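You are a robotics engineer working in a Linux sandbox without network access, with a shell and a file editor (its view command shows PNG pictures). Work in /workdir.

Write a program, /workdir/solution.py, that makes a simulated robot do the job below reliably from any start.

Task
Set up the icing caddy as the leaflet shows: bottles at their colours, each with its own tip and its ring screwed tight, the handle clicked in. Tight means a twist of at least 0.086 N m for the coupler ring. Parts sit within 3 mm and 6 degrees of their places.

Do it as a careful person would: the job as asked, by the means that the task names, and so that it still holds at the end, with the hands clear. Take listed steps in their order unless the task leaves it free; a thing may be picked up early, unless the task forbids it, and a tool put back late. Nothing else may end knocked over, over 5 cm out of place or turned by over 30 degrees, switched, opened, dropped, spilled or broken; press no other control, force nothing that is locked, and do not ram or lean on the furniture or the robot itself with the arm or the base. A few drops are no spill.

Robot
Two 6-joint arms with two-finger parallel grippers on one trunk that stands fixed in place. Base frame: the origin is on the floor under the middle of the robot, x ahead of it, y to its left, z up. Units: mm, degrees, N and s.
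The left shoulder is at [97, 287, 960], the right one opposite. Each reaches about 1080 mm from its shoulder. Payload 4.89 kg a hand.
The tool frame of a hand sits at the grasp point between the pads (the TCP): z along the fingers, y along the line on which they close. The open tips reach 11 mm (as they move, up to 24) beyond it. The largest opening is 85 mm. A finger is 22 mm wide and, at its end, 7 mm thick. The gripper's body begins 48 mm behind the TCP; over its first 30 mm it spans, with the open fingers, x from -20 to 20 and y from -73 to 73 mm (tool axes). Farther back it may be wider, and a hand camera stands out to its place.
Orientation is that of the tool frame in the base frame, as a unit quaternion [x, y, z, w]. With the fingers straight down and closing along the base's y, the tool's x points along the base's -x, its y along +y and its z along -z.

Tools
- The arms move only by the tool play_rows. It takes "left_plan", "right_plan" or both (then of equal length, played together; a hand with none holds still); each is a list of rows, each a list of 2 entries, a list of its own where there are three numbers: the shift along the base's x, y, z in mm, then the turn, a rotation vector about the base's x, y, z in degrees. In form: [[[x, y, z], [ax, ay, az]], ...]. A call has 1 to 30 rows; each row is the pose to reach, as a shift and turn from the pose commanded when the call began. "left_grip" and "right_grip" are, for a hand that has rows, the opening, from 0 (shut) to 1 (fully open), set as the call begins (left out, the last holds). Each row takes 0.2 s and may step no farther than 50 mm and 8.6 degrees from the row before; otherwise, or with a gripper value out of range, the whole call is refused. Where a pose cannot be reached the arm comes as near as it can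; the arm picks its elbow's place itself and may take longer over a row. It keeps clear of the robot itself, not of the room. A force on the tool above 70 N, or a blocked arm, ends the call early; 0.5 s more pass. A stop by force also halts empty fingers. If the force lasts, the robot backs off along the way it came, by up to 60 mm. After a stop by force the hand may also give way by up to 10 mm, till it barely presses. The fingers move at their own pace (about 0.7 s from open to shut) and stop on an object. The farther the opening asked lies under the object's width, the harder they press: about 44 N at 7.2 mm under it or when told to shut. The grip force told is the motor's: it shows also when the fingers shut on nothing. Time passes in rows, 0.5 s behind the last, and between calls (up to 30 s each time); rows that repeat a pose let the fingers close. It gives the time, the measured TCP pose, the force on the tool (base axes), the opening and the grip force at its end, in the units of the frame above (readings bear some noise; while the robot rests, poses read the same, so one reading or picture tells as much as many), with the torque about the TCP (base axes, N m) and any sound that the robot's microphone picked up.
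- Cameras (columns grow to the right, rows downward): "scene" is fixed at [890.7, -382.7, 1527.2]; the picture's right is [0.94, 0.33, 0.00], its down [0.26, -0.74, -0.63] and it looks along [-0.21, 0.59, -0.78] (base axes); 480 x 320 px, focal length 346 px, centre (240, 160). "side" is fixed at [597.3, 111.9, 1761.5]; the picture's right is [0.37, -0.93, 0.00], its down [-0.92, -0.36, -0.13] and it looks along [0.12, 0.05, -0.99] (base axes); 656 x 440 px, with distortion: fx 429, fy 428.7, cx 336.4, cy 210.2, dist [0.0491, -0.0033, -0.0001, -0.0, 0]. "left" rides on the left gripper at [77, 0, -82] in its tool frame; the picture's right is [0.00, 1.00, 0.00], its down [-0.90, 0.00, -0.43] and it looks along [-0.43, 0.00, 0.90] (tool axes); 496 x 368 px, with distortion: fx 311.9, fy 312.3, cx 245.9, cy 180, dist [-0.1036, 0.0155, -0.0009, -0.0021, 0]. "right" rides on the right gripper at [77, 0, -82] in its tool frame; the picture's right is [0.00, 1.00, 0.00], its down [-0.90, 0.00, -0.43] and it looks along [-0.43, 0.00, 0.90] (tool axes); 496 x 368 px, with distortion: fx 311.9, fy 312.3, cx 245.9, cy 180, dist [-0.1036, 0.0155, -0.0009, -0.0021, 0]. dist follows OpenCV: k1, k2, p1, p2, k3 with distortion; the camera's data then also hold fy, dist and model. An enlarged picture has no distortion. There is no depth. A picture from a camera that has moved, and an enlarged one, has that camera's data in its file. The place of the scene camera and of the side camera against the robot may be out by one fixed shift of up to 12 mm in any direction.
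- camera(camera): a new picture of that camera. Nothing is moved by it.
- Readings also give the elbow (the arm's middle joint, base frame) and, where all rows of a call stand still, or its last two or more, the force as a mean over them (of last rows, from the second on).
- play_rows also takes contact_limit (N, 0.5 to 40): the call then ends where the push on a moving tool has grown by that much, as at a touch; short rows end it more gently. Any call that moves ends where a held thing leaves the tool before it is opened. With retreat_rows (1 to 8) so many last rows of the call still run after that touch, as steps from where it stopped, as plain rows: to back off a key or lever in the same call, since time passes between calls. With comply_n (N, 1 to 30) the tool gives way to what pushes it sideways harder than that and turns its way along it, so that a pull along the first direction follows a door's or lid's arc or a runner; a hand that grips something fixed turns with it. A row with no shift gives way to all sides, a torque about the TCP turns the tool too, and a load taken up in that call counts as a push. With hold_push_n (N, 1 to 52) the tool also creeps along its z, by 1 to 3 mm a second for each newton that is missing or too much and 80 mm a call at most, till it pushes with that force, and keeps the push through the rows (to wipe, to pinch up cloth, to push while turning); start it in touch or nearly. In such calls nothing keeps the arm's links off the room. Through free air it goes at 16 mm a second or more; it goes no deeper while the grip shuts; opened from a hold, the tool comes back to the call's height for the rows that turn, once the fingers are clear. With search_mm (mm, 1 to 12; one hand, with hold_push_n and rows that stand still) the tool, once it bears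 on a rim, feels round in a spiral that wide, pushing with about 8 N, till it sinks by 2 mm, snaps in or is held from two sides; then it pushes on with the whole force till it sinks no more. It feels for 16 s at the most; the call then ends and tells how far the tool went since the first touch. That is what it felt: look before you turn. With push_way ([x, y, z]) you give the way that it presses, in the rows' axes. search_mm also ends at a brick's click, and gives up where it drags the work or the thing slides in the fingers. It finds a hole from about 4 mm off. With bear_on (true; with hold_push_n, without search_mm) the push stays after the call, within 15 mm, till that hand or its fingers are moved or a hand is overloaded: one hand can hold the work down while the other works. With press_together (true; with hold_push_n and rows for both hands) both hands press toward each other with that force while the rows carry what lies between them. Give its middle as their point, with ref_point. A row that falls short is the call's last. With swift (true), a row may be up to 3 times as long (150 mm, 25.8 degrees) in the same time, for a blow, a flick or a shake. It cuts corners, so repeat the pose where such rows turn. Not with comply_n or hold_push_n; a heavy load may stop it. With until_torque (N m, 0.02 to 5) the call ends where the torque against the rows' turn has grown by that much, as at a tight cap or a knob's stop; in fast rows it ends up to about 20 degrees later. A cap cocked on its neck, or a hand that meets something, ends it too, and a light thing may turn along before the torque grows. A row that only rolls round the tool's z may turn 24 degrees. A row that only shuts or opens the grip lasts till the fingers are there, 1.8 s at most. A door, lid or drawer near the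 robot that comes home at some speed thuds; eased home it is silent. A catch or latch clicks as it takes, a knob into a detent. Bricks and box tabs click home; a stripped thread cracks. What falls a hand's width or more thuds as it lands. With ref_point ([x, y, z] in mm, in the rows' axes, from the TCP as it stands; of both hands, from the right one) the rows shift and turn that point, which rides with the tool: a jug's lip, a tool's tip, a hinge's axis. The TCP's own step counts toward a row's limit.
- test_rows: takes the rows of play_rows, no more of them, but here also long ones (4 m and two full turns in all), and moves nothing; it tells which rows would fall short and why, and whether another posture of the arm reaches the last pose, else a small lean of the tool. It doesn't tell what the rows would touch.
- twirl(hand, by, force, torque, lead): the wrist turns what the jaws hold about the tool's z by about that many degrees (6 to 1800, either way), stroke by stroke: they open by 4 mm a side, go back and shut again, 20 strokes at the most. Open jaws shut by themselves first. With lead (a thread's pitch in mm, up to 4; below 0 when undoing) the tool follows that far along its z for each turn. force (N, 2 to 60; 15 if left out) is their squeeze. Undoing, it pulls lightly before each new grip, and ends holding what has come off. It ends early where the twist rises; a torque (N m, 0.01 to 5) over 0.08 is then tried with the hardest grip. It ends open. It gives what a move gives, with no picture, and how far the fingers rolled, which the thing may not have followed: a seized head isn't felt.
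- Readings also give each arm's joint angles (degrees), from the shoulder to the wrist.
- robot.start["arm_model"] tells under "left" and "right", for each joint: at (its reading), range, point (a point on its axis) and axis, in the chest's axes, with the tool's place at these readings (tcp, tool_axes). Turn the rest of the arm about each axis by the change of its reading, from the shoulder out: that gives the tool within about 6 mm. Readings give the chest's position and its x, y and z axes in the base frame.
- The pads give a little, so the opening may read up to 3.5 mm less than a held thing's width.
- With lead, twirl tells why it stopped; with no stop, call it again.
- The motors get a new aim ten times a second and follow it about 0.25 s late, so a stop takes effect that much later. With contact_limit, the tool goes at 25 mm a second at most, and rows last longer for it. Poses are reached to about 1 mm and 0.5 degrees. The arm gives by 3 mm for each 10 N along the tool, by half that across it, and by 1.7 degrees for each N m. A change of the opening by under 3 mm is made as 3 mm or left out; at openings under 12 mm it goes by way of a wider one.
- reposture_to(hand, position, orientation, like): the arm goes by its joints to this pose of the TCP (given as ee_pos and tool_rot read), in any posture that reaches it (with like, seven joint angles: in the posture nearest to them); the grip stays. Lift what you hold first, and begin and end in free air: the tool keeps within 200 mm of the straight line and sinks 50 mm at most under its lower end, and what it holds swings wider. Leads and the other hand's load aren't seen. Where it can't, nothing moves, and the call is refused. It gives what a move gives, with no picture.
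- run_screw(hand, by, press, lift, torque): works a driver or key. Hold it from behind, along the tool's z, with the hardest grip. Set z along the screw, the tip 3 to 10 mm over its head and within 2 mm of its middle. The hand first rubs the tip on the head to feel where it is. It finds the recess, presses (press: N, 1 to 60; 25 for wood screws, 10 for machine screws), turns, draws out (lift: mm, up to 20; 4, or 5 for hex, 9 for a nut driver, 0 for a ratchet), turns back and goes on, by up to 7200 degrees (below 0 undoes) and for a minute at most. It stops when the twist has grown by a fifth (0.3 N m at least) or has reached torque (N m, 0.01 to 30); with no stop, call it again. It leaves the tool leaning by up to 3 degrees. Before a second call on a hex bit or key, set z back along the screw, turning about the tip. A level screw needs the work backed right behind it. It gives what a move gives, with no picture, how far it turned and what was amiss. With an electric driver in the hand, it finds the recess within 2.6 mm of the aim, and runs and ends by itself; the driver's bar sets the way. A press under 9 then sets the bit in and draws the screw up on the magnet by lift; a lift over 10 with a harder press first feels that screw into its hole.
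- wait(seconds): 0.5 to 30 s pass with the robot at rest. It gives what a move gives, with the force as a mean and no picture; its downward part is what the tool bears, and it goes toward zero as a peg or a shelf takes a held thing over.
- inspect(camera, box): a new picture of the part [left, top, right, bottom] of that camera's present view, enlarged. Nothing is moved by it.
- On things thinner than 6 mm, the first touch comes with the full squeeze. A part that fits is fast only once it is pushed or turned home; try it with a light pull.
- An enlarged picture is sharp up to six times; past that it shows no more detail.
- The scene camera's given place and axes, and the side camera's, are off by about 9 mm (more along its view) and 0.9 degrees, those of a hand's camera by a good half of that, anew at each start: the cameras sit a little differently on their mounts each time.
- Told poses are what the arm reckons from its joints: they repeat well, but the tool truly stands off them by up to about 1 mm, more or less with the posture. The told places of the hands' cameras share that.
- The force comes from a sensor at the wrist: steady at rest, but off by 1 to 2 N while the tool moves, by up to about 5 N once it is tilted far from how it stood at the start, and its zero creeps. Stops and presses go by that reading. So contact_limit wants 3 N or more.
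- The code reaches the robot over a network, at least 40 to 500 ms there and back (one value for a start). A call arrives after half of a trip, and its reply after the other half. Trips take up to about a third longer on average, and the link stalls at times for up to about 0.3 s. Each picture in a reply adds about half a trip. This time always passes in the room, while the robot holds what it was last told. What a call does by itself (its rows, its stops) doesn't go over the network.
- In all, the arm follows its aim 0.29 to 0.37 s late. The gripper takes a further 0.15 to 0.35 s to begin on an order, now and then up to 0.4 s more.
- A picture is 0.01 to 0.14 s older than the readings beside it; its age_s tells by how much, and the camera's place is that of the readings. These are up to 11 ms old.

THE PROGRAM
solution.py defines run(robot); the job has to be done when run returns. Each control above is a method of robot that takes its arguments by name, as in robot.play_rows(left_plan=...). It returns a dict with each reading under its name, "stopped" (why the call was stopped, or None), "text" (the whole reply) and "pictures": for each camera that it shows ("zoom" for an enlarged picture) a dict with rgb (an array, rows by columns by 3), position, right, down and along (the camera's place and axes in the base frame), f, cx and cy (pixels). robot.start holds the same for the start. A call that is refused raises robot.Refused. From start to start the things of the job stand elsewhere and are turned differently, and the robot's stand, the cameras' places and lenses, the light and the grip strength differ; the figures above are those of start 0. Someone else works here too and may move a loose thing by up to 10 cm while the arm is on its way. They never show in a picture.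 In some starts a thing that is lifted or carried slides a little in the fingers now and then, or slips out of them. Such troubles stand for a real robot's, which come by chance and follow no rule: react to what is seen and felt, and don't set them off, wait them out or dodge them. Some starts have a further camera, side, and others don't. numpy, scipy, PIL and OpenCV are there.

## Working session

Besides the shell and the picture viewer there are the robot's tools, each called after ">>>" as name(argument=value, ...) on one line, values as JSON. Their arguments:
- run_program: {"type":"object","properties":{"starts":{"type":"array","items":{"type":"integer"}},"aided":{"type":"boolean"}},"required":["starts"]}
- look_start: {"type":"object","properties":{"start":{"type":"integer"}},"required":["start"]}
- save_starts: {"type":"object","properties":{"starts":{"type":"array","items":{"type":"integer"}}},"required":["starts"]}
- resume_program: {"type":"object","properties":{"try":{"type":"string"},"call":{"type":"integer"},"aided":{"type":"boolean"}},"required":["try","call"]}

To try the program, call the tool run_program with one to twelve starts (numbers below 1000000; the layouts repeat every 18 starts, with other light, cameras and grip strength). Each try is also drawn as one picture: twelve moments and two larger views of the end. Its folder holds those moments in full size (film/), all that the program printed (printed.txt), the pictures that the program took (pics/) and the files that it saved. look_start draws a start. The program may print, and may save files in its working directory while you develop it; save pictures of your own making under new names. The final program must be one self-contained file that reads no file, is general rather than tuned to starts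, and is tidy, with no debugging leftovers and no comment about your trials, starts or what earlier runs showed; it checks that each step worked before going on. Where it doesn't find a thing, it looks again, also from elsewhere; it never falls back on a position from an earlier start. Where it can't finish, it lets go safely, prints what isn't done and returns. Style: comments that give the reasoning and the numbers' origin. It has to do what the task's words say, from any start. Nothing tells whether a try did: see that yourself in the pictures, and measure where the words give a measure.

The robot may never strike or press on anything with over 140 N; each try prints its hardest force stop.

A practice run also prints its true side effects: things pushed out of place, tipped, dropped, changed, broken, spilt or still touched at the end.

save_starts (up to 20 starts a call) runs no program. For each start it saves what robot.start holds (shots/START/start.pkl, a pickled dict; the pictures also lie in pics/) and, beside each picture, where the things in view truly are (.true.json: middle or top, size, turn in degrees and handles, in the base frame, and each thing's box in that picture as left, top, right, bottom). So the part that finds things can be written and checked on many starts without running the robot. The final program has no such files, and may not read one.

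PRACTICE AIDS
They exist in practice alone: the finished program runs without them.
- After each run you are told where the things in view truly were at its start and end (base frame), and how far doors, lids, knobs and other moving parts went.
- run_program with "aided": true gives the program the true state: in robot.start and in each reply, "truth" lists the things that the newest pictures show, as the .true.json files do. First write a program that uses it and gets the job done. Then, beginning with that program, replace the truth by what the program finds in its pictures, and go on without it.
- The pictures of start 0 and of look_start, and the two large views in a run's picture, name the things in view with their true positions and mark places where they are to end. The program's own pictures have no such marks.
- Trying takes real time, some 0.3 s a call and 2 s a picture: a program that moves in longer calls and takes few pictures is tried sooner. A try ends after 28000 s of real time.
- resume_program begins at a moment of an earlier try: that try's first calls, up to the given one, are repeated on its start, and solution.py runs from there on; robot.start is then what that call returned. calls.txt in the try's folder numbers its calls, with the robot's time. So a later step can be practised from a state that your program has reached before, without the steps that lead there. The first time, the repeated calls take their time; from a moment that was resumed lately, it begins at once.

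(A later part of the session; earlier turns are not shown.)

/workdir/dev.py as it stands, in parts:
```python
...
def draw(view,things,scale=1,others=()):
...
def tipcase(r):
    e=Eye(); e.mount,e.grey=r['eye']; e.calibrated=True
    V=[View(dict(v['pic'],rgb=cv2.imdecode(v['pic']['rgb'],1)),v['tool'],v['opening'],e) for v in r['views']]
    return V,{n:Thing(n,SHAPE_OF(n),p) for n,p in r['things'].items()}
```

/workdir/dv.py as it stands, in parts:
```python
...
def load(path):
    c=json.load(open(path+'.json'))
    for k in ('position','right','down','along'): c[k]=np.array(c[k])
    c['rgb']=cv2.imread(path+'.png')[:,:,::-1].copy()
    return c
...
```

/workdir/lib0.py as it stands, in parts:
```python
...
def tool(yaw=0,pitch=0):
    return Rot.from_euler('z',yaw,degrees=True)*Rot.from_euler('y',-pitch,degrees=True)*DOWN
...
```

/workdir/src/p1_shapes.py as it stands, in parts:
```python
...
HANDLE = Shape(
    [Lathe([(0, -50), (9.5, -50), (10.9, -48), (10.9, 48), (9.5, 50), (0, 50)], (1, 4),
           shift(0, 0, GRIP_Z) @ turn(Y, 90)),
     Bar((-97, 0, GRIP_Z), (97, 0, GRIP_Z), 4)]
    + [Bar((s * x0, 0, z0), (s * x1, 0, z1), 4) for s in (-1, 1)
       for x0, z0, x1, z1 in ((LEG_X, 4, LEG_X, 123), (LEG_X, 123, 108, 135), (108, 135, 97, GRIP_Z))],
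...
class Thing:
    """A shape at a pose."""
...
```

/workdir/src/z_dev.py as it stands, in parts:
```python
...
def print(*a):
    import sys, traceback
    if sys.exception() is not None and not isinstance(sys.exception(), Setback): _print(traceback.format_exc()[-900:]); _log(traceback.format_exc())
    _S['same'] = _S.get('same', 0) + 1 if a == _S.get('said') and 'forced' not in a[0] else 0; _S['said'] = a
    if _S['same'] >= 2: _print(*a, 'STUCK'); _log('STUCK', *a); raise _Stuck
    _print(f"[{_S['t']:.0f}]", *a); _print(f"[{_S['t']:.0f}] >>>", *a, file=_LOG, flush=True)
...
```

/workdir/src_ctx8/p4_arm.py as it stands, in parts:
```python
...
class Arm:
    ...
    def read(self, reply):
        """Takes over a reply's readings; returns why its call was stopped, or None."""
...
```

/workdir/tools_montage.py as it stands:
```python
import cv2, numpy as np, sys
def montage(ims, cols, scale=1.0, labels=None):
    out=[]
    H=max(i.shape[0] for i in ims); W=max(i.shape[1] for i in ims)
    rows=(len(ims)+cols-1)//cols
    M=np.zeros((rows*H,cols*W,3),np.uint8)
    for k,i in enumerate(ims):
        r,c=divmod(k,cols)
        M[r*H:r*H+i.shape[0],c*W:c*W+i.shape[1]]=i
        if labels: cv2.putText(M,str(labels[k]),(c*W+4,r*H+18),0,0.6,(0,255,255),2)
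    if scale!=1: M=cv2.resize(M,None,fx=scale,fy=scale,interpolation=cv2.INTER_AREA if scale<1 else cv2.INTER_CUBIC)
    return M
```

>>> run_program(starts=[78,416,210,413,77,83], aided=true)

```text
start 78: the program ran to its end; ended at 1055 s after 371 calls; force stops 0; side effects: ib handle on the floor; picture: runs/031_start78/film.png
truly, at the start (base frame, mm): pink icing bottle middle [708.0, 430.0, 785.0], turned 87.0 degrees; silver icing tip middle [856.0, 25.0, 767.0], turned -90.0 degrees; green icing bottle middle [743.0, 333.0, 785.0], turned -173.0 degrees; gold icing tip middle [800.0, -60.0, 757.0], turned 78.0 degrees; blue icing bottle middle [785.0, 439.0, 785.0], turned -25.0 degrees; black icing tip middle [759.0, 173.0, 757.0], turned 85.0 degrees; coupler ring middle [701.0, 177.0, 748.0], turned -42.0 degrees; coupler ring middle [712.0, 41.0, 748.0], turned -125.0 degrees; coupler ring middle [742.0, -55.0, 748.0], turned 136.0 degrees; caddy handle middle [799.0, 532.0, 819.0], turned -2.0 degrees; glass storage jar middle [419.0, 711.0, 1030.0], turned 9.0 degrees; golden syrup bottle middle [278.0, 683.0, 1031.0], turned -1.0 degrees; nozzle stand middle [856.0, 25.0, 751.0], turned -90.0 degrees
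truly, at the end (base frame, mm): pink icing bottle middle [708.0, 430.0, 785.0], turned 87.0 degrees; silver icing tip middle [856.0, 25.0, 767.0], turned -90.0 degrees; green icing bottle middle [743.0, 333.0, 785.0], turned -173.0 degrees; gold icing tip middle [800.0, -60.0, 757.0], turned 78.0 degrees; blue icing bottle middle [798.0, 431.0, 785.0], turned 10.0 degrees; black icing tip middle [759.0, 173.0, 757.0], turned 85.0 degrees; coupler ring middle [701.0, 177.0, 748.0], turned -42.0 degrees; coupler ring middle [712.0, 41.0, 748.0], turned -125.0 degrees; coupler ring middle [742.0, -55.0, 748.0], turned 136.0 degrees; caddy handle middle [1014.0, 698.0, 8.0], turned -37.0 degrees; nozzle stand middle [856.0, 25.0, 751.0], turned -90.0 degrees; leaflet middle [1033.0, 142.0, 873.0], turned -101.0 degrees; icing caddy middle [836.0, 250.0, 760.0], turned -90.0 degrees; tape spool middle [808.0, -322.0, 825.0], turned 155.0 degrees; empty core middle [808.0, -322.0, 824.0], turned 108.0 degrees
[210] ends off [-0. -0.  0.  0.  0. -0.] high 1.7
~~~^^
  File "solution.py", line 2028, in work
    self.bring(names)
    ~~~~~~~~~~^^^^^^^
  File "solution.py", line 2010, in bring
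    self.seat(transfer.arm, transfer.goal)
    ~~~~~~~~~^^^^^^^^^^^^^^^^^^^^^^^^^^^^^
  File "solution.py", line 2195, in _seat_test
    print('ends off', (carry(inverse(good.pose) @ arm.load.pose, ends) - ends).ravel(), 'high', round(job.lower(arm, goal, 26, 6), 1) if k in (0, 4) else '')
    ~~~~~^^^^^^^^^^^^^^^^^^^^^^^^^^^^^^^^^^^^^^^^^^^^^^^^^^^^^^^^^^^^^^^^^^^^^^^^^^^^^^^^^^^^^^^^^^^^^^^^^^^^^^^^^^^^^^^^^^^^^^^^^^^^^^^^^^^^^^^^^^^^^^^^^^^^
  File "solution.py", line 2080, in print
    _S['same'] = _S.get('same', 0) + 1 if a == _S.get('said') and 'forced' not in a[0] else 0; _S['said'] = a
                                          ^^^^^^^^^^^^^^^^^^^
ValueError: The truth value of an array with more than one element is ambiguous. Use a.any() or a.all()

[214] Setback: The truth value of an array with more than one element is ambiguous. Use a.any() or a.all().
[470] ends off [ 0. -0.  0. -0.  0. -0.] high 0.5
~~~^^
  File "solution.py", line 2028, in work
    self.bring(names)
    ~~~~~~~~~~^^^^^^^
  File "solution.py", line 2010, in bring
    self.seat(transfer.arm, transfer.goal)
    ~~~~~~~~~^^^^^^^^^^^^^^^^^^^^^^^^^^^^^
  File "solution.py", line 2195, in _seat_test
    print('ends off', (carry(inverse(good.pose) @ arm.load.pose, ends) - ends).ravel(), 'high', round(job.lower(arm, goal, 26, 6), 1) if k in (0, 4) else '')
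    ~~~~~^^^^^^^^^^^^^^^^^^^^^^^^^^^^^^^^^^^^^^^^^^^^^^^^^^^^^^^^^^^^^^^^^^^^^^^^^^^^^^^^^^^^^^^^^^^^^^^^^^^^^^^^^^^^^^^^^^^^^^^^^^^^^^^^^^^^^^^^^^^^^^^^^^^^
  File "solution.py", line 2080, in print
    _S['same'] = _S.get('same', 0) + 1 if a == _S.get('said') and 'forced' not in a[0] else 0; _S['said'] = a
                                          ^^^^^^^^^^^^^^^^^^^
ValueError: The truth value of an array with more than one element is ambiguous. Use a.any() or a.all()

[474] Setback: The truth value of an array with more than one element is ambiguous. Use a.any() or a.all().
[738] Setback: the handle isn't in sight.
[894] Setback: the handle isn't in sight.
Setback: the handle isn't in sight. STUCK

start 416: the program ran to its end; ended at 2065 s after 828 calls; force stops 0; side effects: none; picture: runs/031_start416/film.png
truly, at the start (base frame, mm): pink icing bottle middle [766.0, 373.0, 785.0], turned -60.0 degrees; silver icing tip middle [728.0, 66.0, 757.0], turned -107.0 degrees; green icing bottle middle [788.0, 476.0, 785.0], turned -70.0 degrees; gold icing tip middle [982.0, -26.0, 748.0], turned 51.0 degrees; blue icing bottle middle [982.0, 451.0, 785.0], turned -63.0 degrees; black icing tip middle [945.0, 100.0, 767.0], turned 155.0 degrees; coupler ring middle [758.0, 248.0, 748.0], turned 155.0 degrees; coupler ring middle [754.0, 170.0, 748.0], turned 175.0 degrees; coupler ring middle [793.0, 3.0, 748.0], turned -142.0 degrees; caddy handle middle [867.0, 579.0, 819.0], turned -5.0 degrees; golden syrup bottle middle [328.0, 733.0, 1031.0], turned -1.0 degrees; glass storage jar middle [469.0, 761.0, 1030.0], turned 9.0 degrees; lid middle [469.0, 761.0, 1115.0], turned 9.0 degrees
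truly, at the end (base frame, mm): pink icing bottle middle [766.0, 373.0, 785.0], turned -60.0 degrees; silver icing tip middle [728.0, 66.0, 757.0], turned -107.0 degrees; green icing bottle middle [788.0, 476.0, 785.0], turned -70.0 degrees; gold icing tip middle [982.0, -26.0, 748.0], turned 51.0 degrees; blue icing bottle middle [982.0, 451.0, 785.0], turned -63.0 degrees; black icing tip middle [945.0, 100.0, 767.0], turned 155.0 degrees; coupler ring middle [758.0, 248.0, 748.0], turned 155.0 degrees; coupler ring middle [754.0, 170.0, 748.0], turned 175.0 degrees; coupler ring middle [793.0, 3.0, 748.0], turned -142.0 degrees; caddy handle middle [858.0, 577.0, 840.0], turned -8.0 degrees; nozzle stand middle [937.0, 60.0, 751.0], turned -82.0 degrees; tape spool middle [858.0, -272.0, 825.0], turned 155.0 degrees; empty core middle [858.0, -272.0, 824.0], turned 108.0 degrees; icing caddy middle [886.0, 299.0, 760.0], turned -90.0 degrees; wide tape dispenser middle [826.0, -289.0, 797.0], turned -90.0 degrees; tape spool middle [858.0, -350.0, 825.0], turned 155.0 degrees
                ^^^^^^^^^^^^^^^^^^^
ValueError: The truth value of an array with more than one element is ambiguous. Use a.any() or a.all()

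[1016] Setback: The truth value of an array with more than one element is ambiguous. Use a.any() or a.all().
[1239] ends off [ 0. -0. -0. -0.  0.  0.] high 1.6
~~~^^
  File "solution.py", line 2028, in work
    self.bring(names)
    ~~~~~~~~~~^^^^^^^
  File "solution.py", line 2010, in bring
    self.seat(transfer.arm, transfer.goal)
    ~~~~~~~~~^^^^^^^^^^^^^^^^^^^^^^^^^^^^^
  File "solution.py", line 2195, in _seat_test
    print('ends off', (carry(inverse(good.pose) @ arm.load.pose, ends) - ends).ravel(), 'high', round(job.lower(arm, goal, 26, 6), 1) if k in (0, 4) else '')
    ~~~~~^^^^^^^^^^^^^^^^^^^^^^^^^^^^^^^^^^^^^^^^^^^^^^^^^^^^^^^^^^^^^^^^^^^^^^^^^^^^^^^^^^^^^^^^^^^^^^^^^^^^^^^^^^^^^^^^^^^^^^^^^^^^^^^^^^^^^^^^^^^^^^^^^^^^
  File "solution.py", line 2080, in print
    _S['same'] = _S.get('same', 0) + 1 if a == _S.get('said') and 'forced' not in a[0] else 0; _S['said'] = a
                                          ^^^^^^^^^^^^^^^^^^^
ValueError: The truth value of an array with more than one element is ambiguous. Use a.any() or a.all()

[1243] Setback: The truth value of an array with more than one element is ambiguous. Use a.any() or a.all().
[1547] ends off [ 0.  0. -0.  0. -0.  0.] high 2.2
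~~~^^
  File "solution.py", line 2028, in work
    self.bring(names)
    ~~~~~~~~~~^^^^^^^
  File "solution.py", line 2010, in bring
    self.seat(transfer.arm, transfer.goal)
    ~~~~~~~~~^^^^^^^^^^^^^^^^^^^^^^^^^^^^^
  File "solution.py", line 2195, in _seat_test
    print('ends off', (carry(inverse(good.pose) @ arm.load.pose, ends) - ends).ravel(), 'high', round(job.lower(arm, goal, 26, 6), 1) if k in (0, 4) else '')
    ~~~~~^^^^^^^^^^^^^^^^^^^^^^^^^^^^^^^^^^^^^^^^^^^^^^^^^^^^^^^^^^^^^^^^^^^^^^^^^^^^^^^^^^^^^^^^^^^^^^^^^^^^^^^^^^^^^^^^^^^^^^^^^^^^^^^^^^^^^^^^^^^^^^^^^^^^
  File "solution.py", line 2080, in print
    _S['same'] = _S.get('same', 0) + 1 if a == _S.get('said') and 'forced' not in a[0] else 0; _S['said'] = a
                                          ^^^^^^^^^^^^^^^^^^^
ValueError: The truth value of an array with more than one element is ambiguous. Use a.any() or a.all()

[1551] Setback: The truth value of an array with more than one element is ambiguous. Use a.any() or a.all().
[1797] Setback: the handle isn't in sight.
[1935] Setback: the handle isn't in sight.
Setback: the handle isn't in sight. STUCK

start 210: the program ran to its end; ended at 1636 s after 668 calls; force stops 0; side effects: ib handle on the floor; picture: runs/031_start210/film.png
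truly, at the start (base frame, mm): pink icing bottle middle [732.0, 408.0, 785.0], turned -79.0 degrees; silver icing tip middle [800.0, -28.0, 757.0], turned -102.0 degrees; green icing bottle middle [735.0, 322.0, 785.0], turned -57.0 degrees; gold icing tip middle [791.0, -135.0, 757.0], turned 160.0 degrees; blue icing bottle middle [954.0, 276.0, 785.0], turned -115.0 degrees; black icing tip middle [954.0, 146.0, 767.0], turned 129.0 degrees; coupler ring middle [693.0, 176.0, 748.0], turned 46.0 degrees; coupler ring middle [665.0, -35.0, 748.0], turned -131.0 degrees; coupler ring middle [712.0, -100.0, 748.0], turned 72.0 degrees; caddy handle middle [808.0, 490.0, 819.0], turned -1.0 degrees; glass storage jar middle [419.0, 661.0, 1030.0], turned 9.0 degrees; tape spool middle [808.0, -372.0, 825.0], turned 155.0 degrees; empty core middle [808.0, -372.0, 824.0], turned 108.0 degrees
truly, at the end (base frame, mm): pink icing bottle middle [732.0, 408.0, 785.0], turned -79.0 degrees; silver icing tip middle [800.0, -28.0, 757.0], turned -102.0 degrees; green icing bottle middle [735.0, 322.0, 785.0], turned -57.0 degrees; gold icing tip middle [791.0, -135.0, 757.0], turned 160.0 degrees; blue icing bottle middle [954.0, 276.0, 785.0], turned -115.0 degrees; black icing tip middle [954.0, 146.0, 767.0], turned 129.0 degrees; coupler ring middle [693.0, 176.0, 748.0], turned 46.0 degrees; coupler ring middle [665.0, -35.0, 748.0], turned -131.0 degrees; coupler ring middle [712.0, -100.0, 748.0], turned 72.0 degrees; caddy handle middle [962.0, 685.0, 8.0], turned -161.0 degrees; nozzle stand middle [945.0, 80.0, 751.0], turned -89.0 degrees; icing caddy middle [836.0, 200.0, 760.0], turned -90.0 degrees; tape spool middle [808.0, -372.0, 825.0], turned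 155.0 degrees; empty core middle [808.0, -372.0, 824.0], turned 108.0 degrees; leaflet middle [1108.0, 283.0, 873.0], turned -93.0 degrees; wide tape dispenser middle [776.0, -389.0, 797.0], turned -90.0 degrees
                   ^^^^^^^^^^^^^^^^^^^
ValueError: The truth value of an array with more than one element is ambiguous. Use a.any() or a.all()

[436] Setback: The truth value of an array with more than one element is ambiguous. Use a.any() or a.all().
[760] ends off [ 0. -0. -0. -0.  0.  0.] high 4.3
~~~^^
  File "solution.py", line 2028, in work
    self.bring(names)
    ~~~~~~~~~~^^^^^^^
  File "solution.py", line 2010, in bring
    self.seat(transfer.arm, transfer.goal)
    ~~~~~~~~~^^^^^^^^^^^^^^^^^^^^^^^^^^^^^
  File "solution.py", line 2195, in _seat_test
    print('ends off', (carry(inverse(good.pose) @ arm.load.pose, ends) - ends).ravel(), 'high', round(job.lower(arm, goal, 26, 6), 1) if k in (0, 4) else '')
    ~~~~~^^^^^^^^^^^^^^^^^^^^^^^^^^^^^^^^^^^^^^^^^^^^^^^^^^^^^^^^^^^^^^^^^^^^^^^^^^^^^^^^^^^^^^^^^^^^^^^^^^^^^^^^^^^^^^^^^^^^^^^^^^^^^^^^^^^^^^^^^^^^^^^^^^^^
  File "solution.py", line 2080, in print
    _S['same'] = _S.get('same', 0) + 1 if a == _S.get('said') and 'forced' not in a[0] else 0; _S['said'] = a
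                                          ^^^^^^^^^^^^^^^^^^^
ValueError: The truth value of an array with more than one element is ambiguous. Use a.any() or a.all()

[763] Setback: The truth value of an array with more than one element is ambiguous. Use a.any() or a.all().
[1079] ends off [ 0. -0. -0. -0.  0.  0.] high 2.1
~~~^^
  File "solution.py", line 2028, in work
    self.bring(names)
    ~~~~~~~~~~^^^^^^^
  File "solution.py", line 2010, in bring
    self.seat(transfer.arm, transfer.goal)
    ~~~~~~~~~^^^^^^^^^^^^^^^^^^^^^^^^^^^^^
  File "solution.py", line 2195, in _seat_test
    print('ends off', (carry(inverse(good.pose) @ arm.load.pose, ends) - ends).ravel(), 'high', round(job.lower(arm, goal, 26, 6), 1) if k in (0, 4) else '')
    ~~~~~^^^^^^^^^^^^^^^^^^^^^^^^^^^^^^^^^^^^^^^^^^^^^^^^^^^^^^^^^^^^^^^^^^^^^^^^^^^^^^^^^^^^^^^^^^^^^^^^^^^^^^^^^^^^^^^^^^^^^^^^^^^^^^^^^^^^^^^^^^^^^^^^^^^^
  File "solution.py", line 2080, in print
    _S['same'] = _S.get('same', 0) + 1 if a == _S.get('said') and 'forced' not in a[0] else 0; _S['said'] = a
                                          ^^^^^^^^^^^^^^^^^^^
ValueError: The truth value of an array with more than one element is ambiguous. Use a.any() or a.all()

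[1082] Setback: The truth value of an array with more than one element is ambiguous. Use a.any() or a.all().
[1355] Setback: the handle isn't in sight.
[1506] Setback: the handle isn't in sight.
Setback: the handle isn't in sight. STUCK

start 413: the program ran to its end; ended at 823 s after 282 calls; force stops 0; side effects: none; picture: runs/031_start413/film.png
truly, at the start (base frame, mm): pink icing bottle middle [693.0, 478.0, 785.0], turned -83.0 degrees; silver icing tip middle [980.0, 50.0, 757.0], turned -171.0 degrees; green icing bottle middle [675.0, 399.0, 785.0], turned -17.0 degrees; gold icing tip middle [828.0, -42.0, 757.0], turned 170.0 degrees; blue icing bottle middle [928.0, 489.0, 785.0], turned -177.0 degrees; black icing tip middle [903.0, 91.0, 747.0], turned 130.0 degrees; coupler ring middle [656.0, 232.0, 748.0], turned -13.0 degrees; coupler ring middle [672.0, 131.0, 748.0], turned -57.0 degrees; coupler ring middle [682.0, 46.0, 748.0], turned 108.0 degrees; caddy handle middle [830.0, 570.0, 819.0], turned 1.0 degrees; golden syrup bottle middle [278.0, 733.0, 1031.0], turned -1.0 degrees; lid middle [419.0, 761.0, 1115.0], turned 9.0 degrees; glass storage jar middle [419.0, 761.0, 1030.0], turned 9.0 degrees
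truly, at the end (base frame, mm): pink icing bottle middle [693.0, 478.0, 785.0], turned -83.0 degrees; silver icing tip middle [980.0, 50.0, 757.0], turned -171.0 degrees; green icing bottle middle [675.0, 399.0, 785.0], turned -17.0 degrees; gold icing tip middle [828.0, -42.0, 757.0], turned 170.0 degrees; blue icing bottle middle [928.0, 489.0, 785.0], turned -177.0 degrees; black icing tip middle [903.0, 91.0, 747.0], turned 130.0 degrees; coupler ring middle [656.0, 232.0, 748.0], turned -13.0 degrees; coupler ring middle [672.0, 131.0, 748.0], turned -57.0 degrees; coupler ring middle [682.0, 46.0, 748.0], turned 108.0 degrees; caddy handle middle [836.0, 570.0, 839.0], turned 2.0 degrees; nozzle stand middle [856.0, 75.0, 751.0], turned -90.0 degrees; icing caddy middle [836.0, 300.0, 760.0], turned -90.0 degrees; tape spool middle [808.0, -272.0, 825.0], turned 155.0 degrees; empty core middle [808.0, -272.0, 824.0], turned 108.0 degrees; leaflet middle [1101.0, 356.0, 873.0], turned -90.0 degrees; wide tape dispenser middle [776.0, -289.0, 797.0], turned -90.0 degrees
[213] ends off [-0. -0. -0.  0.  0.  0.] high 2.2
~~~^^
  File "solution.py", line 2028, in work
    self.bring(names)
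    ~~~~~~~~~~^^^^^^^
  File "solution.py", line 2010, in bring
    self.seat(transfer.arm, transfer.goal)
    ~~~~~~~~~^^^^^^^^^^^^^^^^^^^^^^^^^^^^^
  File "solution.py", line 2195, in _seat_test
    print('ends off', (carry(inverse(good.pose) @ arm.load.pose, ends) - ends).ravel(), 'high', round(job.lower(arm, goal, 26, 6), 1) if k in (0, 4) else '')
    ~~~~~^^^^^^^^^^^^^^^^^^^^^^^^^^^^^^^^^^^^^^^^^^^^^^^^^^^^^^^^^^^^^^^^^^^^^^^^^^^^^^^^^^^^^^^^^^^^^^^^^^^^^^^^^^^^^^^^^^^^^^^^^^^^^^^^^^^^^^^^^^^^^^^^^^^^
  File "solution.py", line 2080, in print
    _S['same'] = _S.get('same', 0) + 1 if a == _S.get('said') and 'forced' not in a[0] else 0; _S['said'] = a
                                          ^^^^^^^^^^^^^^^^^^^
ValueError: The truth value of an array with more than one element is ambiguous. Use a.any() or a.all()

[217] Setback: The truth value of an array with more than one element is ambiguous. Use a.any() or a.all().
[505] Setback: the handle isn't in sight.
[663] Setback: the handle isn't in sight.
Setback: the handle isn't in sight. STUCK

start 77: the program ran to its end; ended at 980 s after 364 calls; force stops 0; side effects: none; picture: runs/031_start77/film.png
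truly, at the start (base frame, mm): pink icing bottle middle [807.0, 484.0, 785.0], turned 42.0 degrees; silver icing tip middle [749.0, 48.0, 757.0], turned -153.0 degrees; green icing bottle middle [684.0, 376.0, 785.0], turned 145.0 degrees; gold icing tip middle [790.0, -43.0, 757.0], turned 152.0 degrees; blue icing bottle middle [894.0, 499.0, 785.0], turned -106.0 degrees; black icing tip middle [783.0, 103.0, 757.0], turned -53.0 degrees; coupler ring middle [741.0, 193.0, 748.0], turned 96.0 degrees; coupler ring middle [661.0, 166.0, 748.0], turned -53.0 degrees; coupler ring middle [736.0, -13.0, 748.0], turned 96.0 degrees; caddy handle middle [834.0, 584.0, 819.0], turned 5.0 degrees; glass storage jar middle [419.0, 761.0, 1030.0], turned 9.0 degrees; tape spool middle [808.0, -272.0, 825.0], turned 155.0 degrees; empty core middle [808.0, -272.0, 824.0], turned 108.0 degrees; wide tape dispenser middle [776.0, -289.0, 797.0], turned -90.0 degrees
truly, at the end (base frame, mm): pink icing bottle middle [807.0, 484.0, 785.0], turned 42.0 degrees; silver icing tip middle [749.0, 48.0, 757.0], turned -153.0 degrees; green icing bottle middle [684.0, 376.0, 785.0], turned 145.0 degrees; gold icing tip middle [790.0, -43.0, 757.0], turned 152.0 degrees; blue icing bottle middle [894.0, 499.0, 785.0], turned -106.0 degrees; black icing tip middle [783.0, 103.0, 757.0], turned -53.0 degrees; coupler ring middle [741.0, 193.0, 748.0], turned 96.0 degrees; coupler ring middle [661.0, 166.0, 748.0], turned -53.0 degrees; coupler ring middle [736.0, -13.0, 748.0], turned 96.0 degrees; caddy handle middle [828.0, 584.0, 840.0], turned 3.0 degrees; nozzle stand middle [856.0, 75.0, 751.0], turned -90.0 degrees; tape spool middle [808.0, -272.0, 825.0], turned 155.0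 degrees; empty core middle [808.0, -272.0, 824.0], turned 108.0 degrees; icing caddy middle [836.0, 300.0, 760.0], turned -90.0 degrees; wide tape dispenser middle [776.0, -289.0, 797.0], turned -90.0 degrees; leaflet middle [1023.0, 221.0, 873.0], turned -83.0 degrees
[199] ends off [-0. -0. -0.  0.  0.  0.] high 3.1
~~~^^
  File "solution.py", line 2028, in work
    self.bring(names)
    ~~~~~~~~~~^^^^^^^
  File "solution.py", line 2010, in bring
    self.seat(transfer.arm, transfer.goal)
    ~~~~~~~~~^^^^^^^^^^^^^^^^^^^^^^^^^^^^^
  File "solution.py", line 2195, in _seat_test
    print('ends off', (carry(inverse(good.pose) @ arm.load.pose, ends) - ends).ravel(), 'high', round(job.lower(arm, goal, 26, 6), 1) if k in (0, 4) else '')
    ~~~~~^^^^^^^^^^^^^^^^^^^^^^^^^^^^^^^^^^^^^^^^^^^^^^^^^^^^^^^^^^^^^^^^^^^^^^^^^^^^^^^^^^^^^^^^^^^^^^^^^^^^^^^^^^^^^^^^^^^^^^^^^^^^^^^^^^^^^^^^^^^^^^^^^^^^
  File "solution.py", line 2080, in print
    _S['same'] = _S.get('same', 0) + 1 if a == _S.get('said') and 'forced' not in a[0] else 0; _S['said'] = a
                                          ^^^^^^^^^^^^^^^^^^^
ValueError: The truth value of an array with more than one element is ambiguous. Use a.any() or a.all()

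[203] Setback: The truth value of an array with more than one element is ambiguous. Use a.any() or a.all().
[417] ends off [ 0.  0. -0. -0. -0.  0.] high 2.3
~~~^^
  File "solution.py", line 2028, in work
    self.bring(names)
    ~~~~~~~~~~^^^^^^^
  File "solution.py", line 2010, in bring
    self.seat(transfer.arm, transfer.goal)
    ~~~~~~~~~^^^^^^^^^^^^^^^^^^^^^^^^^^^^^
  File "solution.py", line 2195, in _seat_test
    print('ends off', (carry(inverse(good.pose) @ arm.load.pose, ends) - ends).ravel(), 'high', round(job.lower(arm, goal, 26, 6), 1) if k in (0, 4) else '')
    ~~~~~^^^^^^^^^^^^^^^^^^^^^^^^^^^^^^^^^^^^^^^^^^^^^^^^^^^^^^^^^^^^^^^^^^^^^^^^^^^^^^^^^^^^^^^^^^^^^^^^^^^^^^^^^^^^^^^^^^^^^^^^^^^^^^^^^^^^^^^^^^^^^^^^^^^^
  File "solution.py", line 2080, in print
    _S['same'] = _S.get('same', 0) + 1 if a == _S.get('said') and 'forced' not in a[0] else 0; _S['said'] = a
                                          ^^^^^^^^^^^^^^^^^^^
ValueError: The truth value of an array with more than one element is ambiguous. Use a.any() or a.all()

[421] Setback: The truth value of an array with more than one element is ambiguous. Use a.any() or a.all().
[692] Setback: the handle isn't in sight.
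[838] Setback: the handle isn't in sight.
Setback: the handle isn't in sight. STUCK

start 83: the program ran to its end; ended at 821 s after 280 calls; force stops 0; side effects: none; picture: runs/031_start83/film.png
truly, at the start (base frame, mm): pink icing bottle middle [818.0, 386.0, 785.0], turned -115.0 degrees; silver icing tip middle [803.0, 31.0, 757.0], turned -57.0 degrees; green icing bottle middle [671.0, 237.0, 785.0], turned -162.0 degrees; gold icing tip middle [920.0, -5.0, 757.0], turned 27.0 degrees; blue icing bottle middle [930.0, 282.0, 785.0], turned -127.0 degrees; black icing tip middle [928.0, 80.0, 757.0], turned -179.0 degrees; coupler ring middle [717.0, 82.0, 748.0], turned 2.0 degrees; coupler ring middle [727.0, -61.0, 748.0], turned -97.0 degrees; coupler ring middle [758.0, -128.0, 748.0], turned -110.0 degrees; caddy handle middle [901.0, 467.0, 819.0], turned -2.0 degrees; lid middle [419.0, 661.0, 1115.0], turned 9.0 degrees; glass storage jar middle [419.0, 661.0, 1030.0], turned 9.0 degrees; icing caddy middle [836.0, 200.0, 760.0], turned -90.0 degrees
truly, at the end (base frame, mm): pink icing bottle middle [818.0, 386.0, 785.0], turned -115.0 degrees; silver icing tip middle [803.0, 31.0, 757.0], turned -57.0 degrees; green icing bottle middle [671.0, 237.0, 785.0], turned -162.0 degrees; gold icing tip middle [920.0, -5.0, 757.0], turned 27.0 degrees; blue icing bottle middle [930.0, 282.0, 785.0], turned -127.0 degrees; black icing tip middle [928.0, 80.0, 757.0], turned -179.0 degrees; coupler ring middle [717.0, 82.0, 748.0], turned 2.0 degrees; coupler ring middle [727.0, -61.0, 748.0], turned -97.0 degrees; coupler ring middle [758.0, -128.0, 748.0], turned -110.0 degrees; caddy handle middle [907.0, 465.0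, 840.0], turned -1.0 degrees; nozzle stand middle [856.0, -25.0, 751.0], turned -90.0 degrees; icing caddy middle [836.0, 200.0, 760.0], turned -90.0 degrees; leaflet middle [1094.0, 174.0, 873.0], turned -94.0 degrees; tape spool middle [808.0, -372.0, 825.0], turned 155.0 degrees; empty core middle [808.0, -372.0, 824.0], turned 108.0 degrees; wide tape dispenser middle [776.0, -389.0, 797.0], turned -90.0 degrees
[208] ends off [ 0. -0. -0. -0.  0.  0.] high 1.7
~~~^^
  File "solution.py", line 2028, in work
    self.bring(names)
    ~~~~~~~~~~^^^^^^^
  File "solution.py", line 2010, in bring
    self.seat(transfer.arm, transfer.goal)
    ~~~~~~~~~^^^^^^^^^^^^^^^^^^^^^^^^^^^^^
  File "solution.py", line 2195, in _seat_test
    print('ends off', (carry(inverse(good.pose) @ arm.load.pose, ends) - ends).ravel(), 'high', round(job.lower(arm, goal, 26, 6), 1) if k in (0, 4) else '')
    ~~~~~^^^^^^^^^^^^^^^^^^^^^^^^^^^^^^^^^^^^^^^^^^^^^^^^^^^^^^^^^^^^^^^^^^^^^^^^^^^^^^^^^^^^^^^^^^^^^^^^^^^^^^^^^^^^^^^^^^^^^^^^^^^^^^^^^^^^^^^^^^^^^^^^^^^^
  File "solution.py", line 2080, in print
    _S['same'] = _S.get('same', 0) + 1 if a == _S.get('said') and 'forced' not in a[0] else 0; _S['said'] = a
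                                          ^^^^^^^^^^^^^^^^^^^
ValueError: The truth value of an array with more than one element is ambiguous. Use a.any() or a.all()

[212] Setback: The truth value of an array with more than one element is ambiguous. Use a.any() or a.all().
[513] Setback: the handle isn't in sight.
[668] Setback: the handle isn't in sight.
Setback: the handle isn't in sight. STUCK
```

```bash
cd /workdir && awk '/TAKE handle/{f=1} f' runs/031_start413/log.txt | grep -v '^ *File\|^ *[~^]\|^    \|Traceback\|^$' | cut -c1-170 | head -48
```

```text
[168] TAKE handle left cost 3.2 open 50 lean 28 yaw 7 -> lean 28 yaw -84 [835.6 298.5 760.4]
[174]   refit handle d [-0.6  0.1  0. ] turn [ 0.   0.  -0.4] m 0.51 #10
[197]   in hand handle d [-0.3 -0.  -0.1] turn [-0. -0. -0.] m 0.23->0.23 w 21.7 g 32.0 #11 TRUE d [ 0.8 -0.1  1. ] tilt 0 (believed 0)
[197]   refit caddy d [ 0.4  0.1 -1. ] turn [0. 0. 0.] m 0.63 #12
[213]     l [834.  297.5 905.8] F [ 1.6 -0.6  1. ] Tz 0.12 w 21.7 g 33.3 | touch 
[213]   lowered 2.2
[213] >>> ends off [-0. -0. -0.  0.  0.  0.] high 2.2
[216] SKEW [ 6.3 -3.1  2.4  2. ]
[217]   in hand handle d [ 0.4 -9.7 -2.6] turn [ 8.8 -1.2  2.9] m 0.08->0.12 w 21.7 g 33.2 #13 TRUE d [ 2.8  3.3 -0.2] tilt 7 (believed 9)
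[217]   refit caddy d [-0.2  0.3  0.6] turn [ 0.  0. -0.] m 0.45 #14
ValueError: The truth value of an array with more than one element is ambiguous. Use a.any() or a.all()
[217] >>> Setback: The truth value of an array with more than one element is ambiguous. Use a.any() or a.all().
[228]   in hand handle d [-0.1 -2.6 -0.5] turn [2.5 0.2 0.8] m 0.23->0.23 w 21.7 g 32.4 #15 TRUE d [1.5 3.8 0. ] tilt 4 (believed 3)
[228]   refit rest d [-0.2 -0.3  0. ] turn [ 0.  0. -0.] m 0.66 #16
[241]     l [834.5 564.1 924.2] F [ 0.8  0.3 -0.4] Tz 0.09 w 21.7 g 32.9 | touch 
[241]   lowered 33.2
[241]   in hand handle d [-0.5 -1.1 -1. ] turn [ 1.  -0.8  0.4] m 0.24->0.25 w 21.7 g 32.9 #17 TRUE d [2.5 5.4 0.5] tilt 5 (believed 2)
[248]   in hand handle d [-0.4 -0.4 -0. ] turn [ 0.4 -0.3  0.1] m 0.23->0.22 w 21.7 g 32.6 #18 TRUE d [2.1 5.4 1.4] tilt 6 (believed 1)
[248]   refit rest d [-0.2 -0.2  0. ] turn [ 0.   0.  -0.1] m 0.67 #19
[259]     l [834.  563.2 926. ] F [0.1 0.3 0.2] Tz 0.06 w 21.7 g 32.9 | touch 
[259]   lowered 34.9
[259]   in hand handle d [ 0.1 -0.2  0. ] turn [ 0.2 -0.3  0.1] m 0.23->0.22 w 21.7 g 32.9 #20 TRUE d [2.  6.  0.3] tilt 6 (believed 1)
[266]   in hand handle d [-0.2  0.2  0.3] turn [-0.2  0.  -0.1] m 0.24->0.24 w 21.7 g 33.3 #21 TRUE d [1.7 5.  0.5] tilt 6 (believed 0)
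[266]   refit rest d [0.3 0.2 0. ] turn [0. 0. 0.] m 0.67 #22
[279]     l [838.3 563.3 925.7] F [ 0.1  0.4 -0.3] Tz 0.05 w 21.7 g 32.5 | touch 
[279]   lowered 34.4
[279]   in hand handle d [ 0.1 -0.   0.6] turn [0. 0. 0.] m 0.23->0.22 w 21.7 g 32.5 #23 TRUE d [ 1.9  4.6 -0.6] tilt 6 (believed 0)
[287]   in hand handle d [0.2 1.3 0.4] turn [-1.2  0.8 -0.4] m 0.21->0.22 w 21.7 g 33.1 #24 TRUE d [ 1.   3.5 -0.9] tilt 6 (believed 1)
[287]   refit rest d [-0.1 -0.2  0. ] turn [0. 0. 0.] m 0.67 #25
[301]     l [830.5 563.8 924.2] F [-0.3  0.5  0.6] Tz 0.03 w 21.7 g 32.6 | touch 
[301]   lowered 32.6
[301]   in hand handle d [ 0.2 -0.4 -0.9] turn [ 0.4 -0.3  0.1] m 0.22->0.24 w 21.7 g 32.6 #26 TRUE d [ 1.   4.2 -0.9] tilt 4 (believed 1)
[309]   in hand handle d [ 0.   0.2 -0.4] turn [-0.2  0.3 -0.1] m 0.24->0.23 w 21.7 g 32.8 #27 TRUE d [1.3 3.7 0.1] tilt 4 (believed 0)
[309]   refit rest d [-0.   0.1  0. ] turn [0. 0. 0.] m 0.67 #28
[323]     l [833.6 568.1 923.3] F [ 0.4  0.2 -1.3] Tz 0.05 w 21.7 g 32.8 | touch 
[323]   lowered 32.7
[323]   in hand handle d [-1.  -1.1  0.8] turn [ 1.  -0.8  0.4] m 0.24->0.23 w 21.7 g 32.8 #29 TRUE d [ 2.2  4.7 -1.4] tilt 4 (believed 2)
[330]   in hand handle d [-0.3  0.  -0.3] turn [ 0. -0.  0.] m 0.22->0.23 w 21.7 g 33.0 #30 TRUE d [ 1.7  5.3 -1.1] tilt 5 (believed 0)
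[330]   refit rest d [ 0.  -0.2  0. ] turn [ 0.  0. -0.] m 0.67 #31
[344]     l [833.9 560.  924.2] F [-0.1  0.2  0.3] Tz 0.04 w 21.7 g 32.1 | touch 
[344]   lowered 32.3
[344]   in hand handle d [0.2 0.2 0.1] turn [-0.2  0.  -0.1] m 0.23->0.24 w 21.7 g 32.1 #32 TRUE d [ 1.8  4.9 -1. ] tilt 5 (believed 1)
[352]     l [834.1 560.6 924.6] F [ 0.7  0.8 -1.6] Tz 0.09 w 21.7 g 32.8 | touch 
[430]   close pink ring [681.7  44.7 748.9] tilt 0 edges 0.54 colour 1.00 
[446]   close green ring [656.  231.5 748.9] tilt 0 edges 0.53 colour 1.00 
[459]   close blue ring [671.5 129.4 748.9] tilt 0 edges 0.53 colour 1.00 
[474]   close black tip [902.5  90.1 748. ] tilt 102 edges 0.57 colour 0.99 
[490]   close gold tip [827.7 -42.7 757.4] tilt 0 edges 0.49 colour 1.00 
```

```bash
cd /workdir && cat dm.py; for s in 77 78 83 210 416; do echo $s $(grep -o 'lowered [-0-9.]*\|>>> Setback: the[^.]*' runs/031_start$s/log.txt | sed 's/lowered //;s/>>> Setback: //' | tr '\n' '|' | cut -c1-300); done
```

```text
# dm.py RUN n1 n2 ... : montage of annotated dev pictures -> v/a.png
import sys,glob
from tools_montage import *
run=sorted(glob.glob(f'runs/{sys.argv[1]}*'))[-1]
ns=[]
for a in sys.argv[2:]:
    ns+= list(range(int(a.split('-')[0]),int(a.split('-')[-1])+1))
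ims=[cv2.resize(cv2.imread(f'{run}/d{n:03d}.jpg'),(496,368)) for n in ns if glob.glob(f'{run}/d{n:03d}.jpg')]
cv2.imwrite('v/a.png',montage(ims,3 if len(ims)>4 else 2))
77 3.1|1.0|2.3|33.4|28.5|24.8|25.9|27.6|26.4|the handle isn't in sight|the handle isn't in sight|
78 1.7|28.4|-0.3|0.5|34.0|36.8|38.9|35.6|40.8|39.8|the handle isn't in sight|the handle isn't in sight|
83 1.7|32.3|23.5|23.7|24.5|23.9|25.3|the handle isn't in sight|the handle isn't in sight|
210 4.7|-2.3|26.3|24.9|25.2|23.6|26.3|24.3|25.3|4.3|32.4|32.2|29.0|34.1|33.2|32.7|2.1|28.3|31.4|27.6|24.1|30.2|29.1|the handle isn't in sight|the handle isn't in sight|
416 2.0|-2.2|18.0|23.5|22.5|23.5|26.0|27.1|-2.8|1.0|35.3|-5.5|5.6|-0.9|1.6|27.6|24.5|24.6|27.5|24.6|27.2|2.2|29.8|26.4|25.7|25.5|24.5|25.7|the handle isn't in sight|the handle isn't in sight|
```

```bash
cd /workdir && cat > t_h2.py <<'EOF'
from dev import *
import re
R=[]
for run in sorted(glob.glob('runs/03[1-9]*')):
    try: d=pickle.load(open(run+'/dev.pkl','rb'))
    except FileNotFoundError: continue
    for k,v in enumerate(d['views']):
        if v.get('tag')=='end':
            w=d['views'][k-1]
            tr=[t for t in (d['views'][min(k+1,len(d['views'])-1)]['truth'] or []) if t['name']=='caddy handle']
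            tr0=[t for t in (v['truth'] or []) if t['name']=='caddy handle']
            R.append(dict(tag=run[5:],t=round(v['t']),prior=w['load'][1],views=[{k:x[k] for k in('pic','tool','opening')} for x in (w,v)],eye=d['eyes']['left'],things=v['things'],truth=tr0 and tr0[0]))
pickle.dump(R,open('data/hcases2.pkl','wb')); print(len(R), R[0]['truth'])
ims=[]; seen=set()
for r in R:
    if r['tag'] in seen: continue
    seen.add(r['tag']); V,_=tipcase(r); h=Thing('handle',HANDLE,V[0].tool@r['prior'])
    ims+=[cv2.resize(draw(v,[h],1),(400,296)) for v in V]
cv2.imwrite('v/a.png',montage(ims,4))
EOF
python t_h2.py; grep -n "def tipcase" -A12 dev.py
```

```text
161 {'name': 'caddy handle', 'centre': [836.0, 200.0, 900.0], 'size': [236.0, 22.0, 151.0], 'yaw': -90.0, 'tilt': 1, 'foot_top_z': [824.0, 976.0]}
97:def tipcase(r):
98-    e=Eye(); e.mount,e.grey=r['eye']; e.calibrated=True
99-    V=[View(dict(v['pic'],rgb=cv2.imdecode(v['pic']['rgb'],1)),v['tool'],v['opening'],e) for v in r['views']]
100-    return V,{n:Thing(n,SHAPE_OF(n),p) for n,p in r['things'].items()}
```

View /workdir/v/a.png

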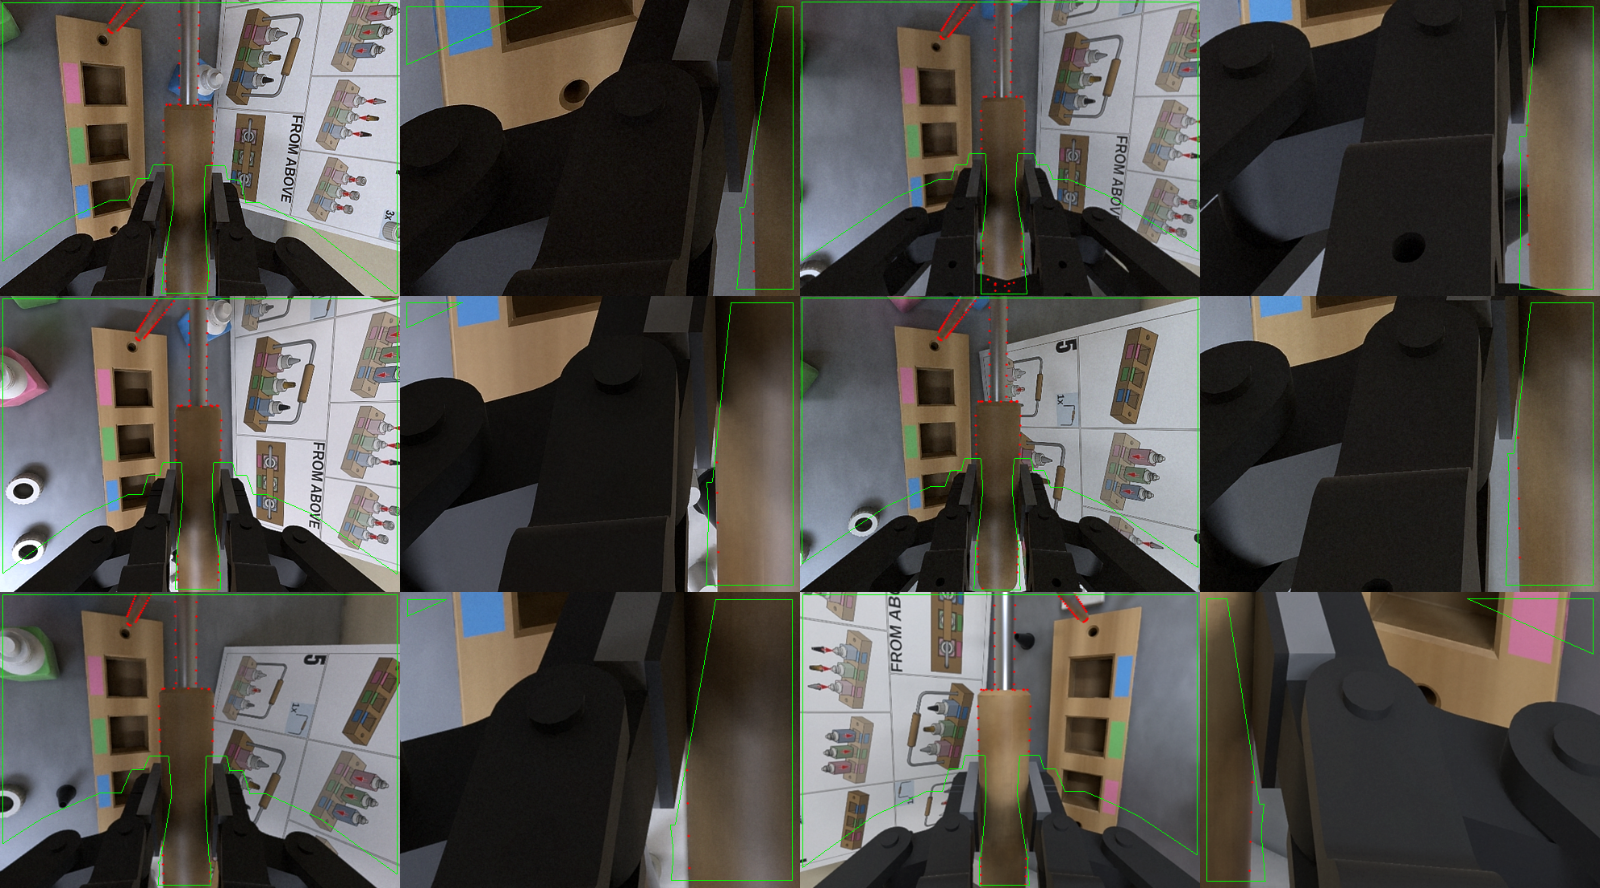

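```bash
cd /workdir && python - <<'EOF'
import glob,re,collections
lifts=collections.Counter(); slips=collections.Counter(); rows=[]
for f in sorted(glob.glob('runs/*/log.txt')):
    if f.startswith('runs/031'): continue
    L=open(f).read().split('\n'); k=0; ev=[]
    for l in L:
        m=re.search(r'\] TAKE (\w+ ?\w*) (left|right)',l)
        if m: k+=1; cur=m.group(1).split()[-1]; lifts[cur]+=1; done=False
        if '>>>' in l and ('slipped out' in l or 'leaves' in l or 'left the' in l or 'is no longer' in l) and k and not done: slips[cur]+=1; ev.append(f'{k}{cur[0]}'); done=True
    if ev: rows.append(f.split('/')[1].replace('_start','/')+':'+','.join(ev))
print(lifts,slips); print(' '.join(rows))
EOF
grep -h '>>> Setback' runs/0[12]*/log.txt runs/030*/log.txt | sed 's/.*Setback: //; s/\(pink\|green\|blue\|silver\|gold\|black\) //' | cut -c1-100 | sort | uniq -c | sort -rn | head -14
```

```text
Counter({'tip': 292, 'bottle': 248, 'ring': 201, 'handle': 47}) Counter({'tip': 19, 'bottle': 10, 'ring': 8})
017/1:10t 017/3:6t 018/2:10r 019/11:6t,9r,10r 019/14:9r 019/2:7t,9t 019/3:9r 020/48:3b 020/50:9t,10t,14t,15t 022/62:9t,10t 023/85:5t,8t,15r 024/77:2b 024/80:8t,11t 024/81:1b 025/203:3b 025/205:2b 029/209:6t 029/315:10t 029/328:17r 030/400:9r 030/409:1b,3b 030/413:1b 030/415:4t 030/416:2b,4b,7t
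     72 forced drop.
     57 no hand can get at the tip.
     27 the ring isn't in sight.
     16 no hand can get at the bottle.
     14 the ring isn't where it was.
     12 the tip isn't in sight.
      9 the bottle isn't in sight.
      8 the rest isn't in sight.
      8 the fingers didn't close on the tip.
      7 the left arm was stopped: stopped in row 5 (left hand): the held thing left the tool; the commanded 
      7 the left arm fell short of its aim.
      7 the fingers didn't close on the ring.
      6 the left arm was stopped: stopped in row 8 (left hand): the held thing left the tool; the commanded 
      5 the left arm was stopped: stopped in row 6 (left hand): the held thing left the tool; the commanded 
```

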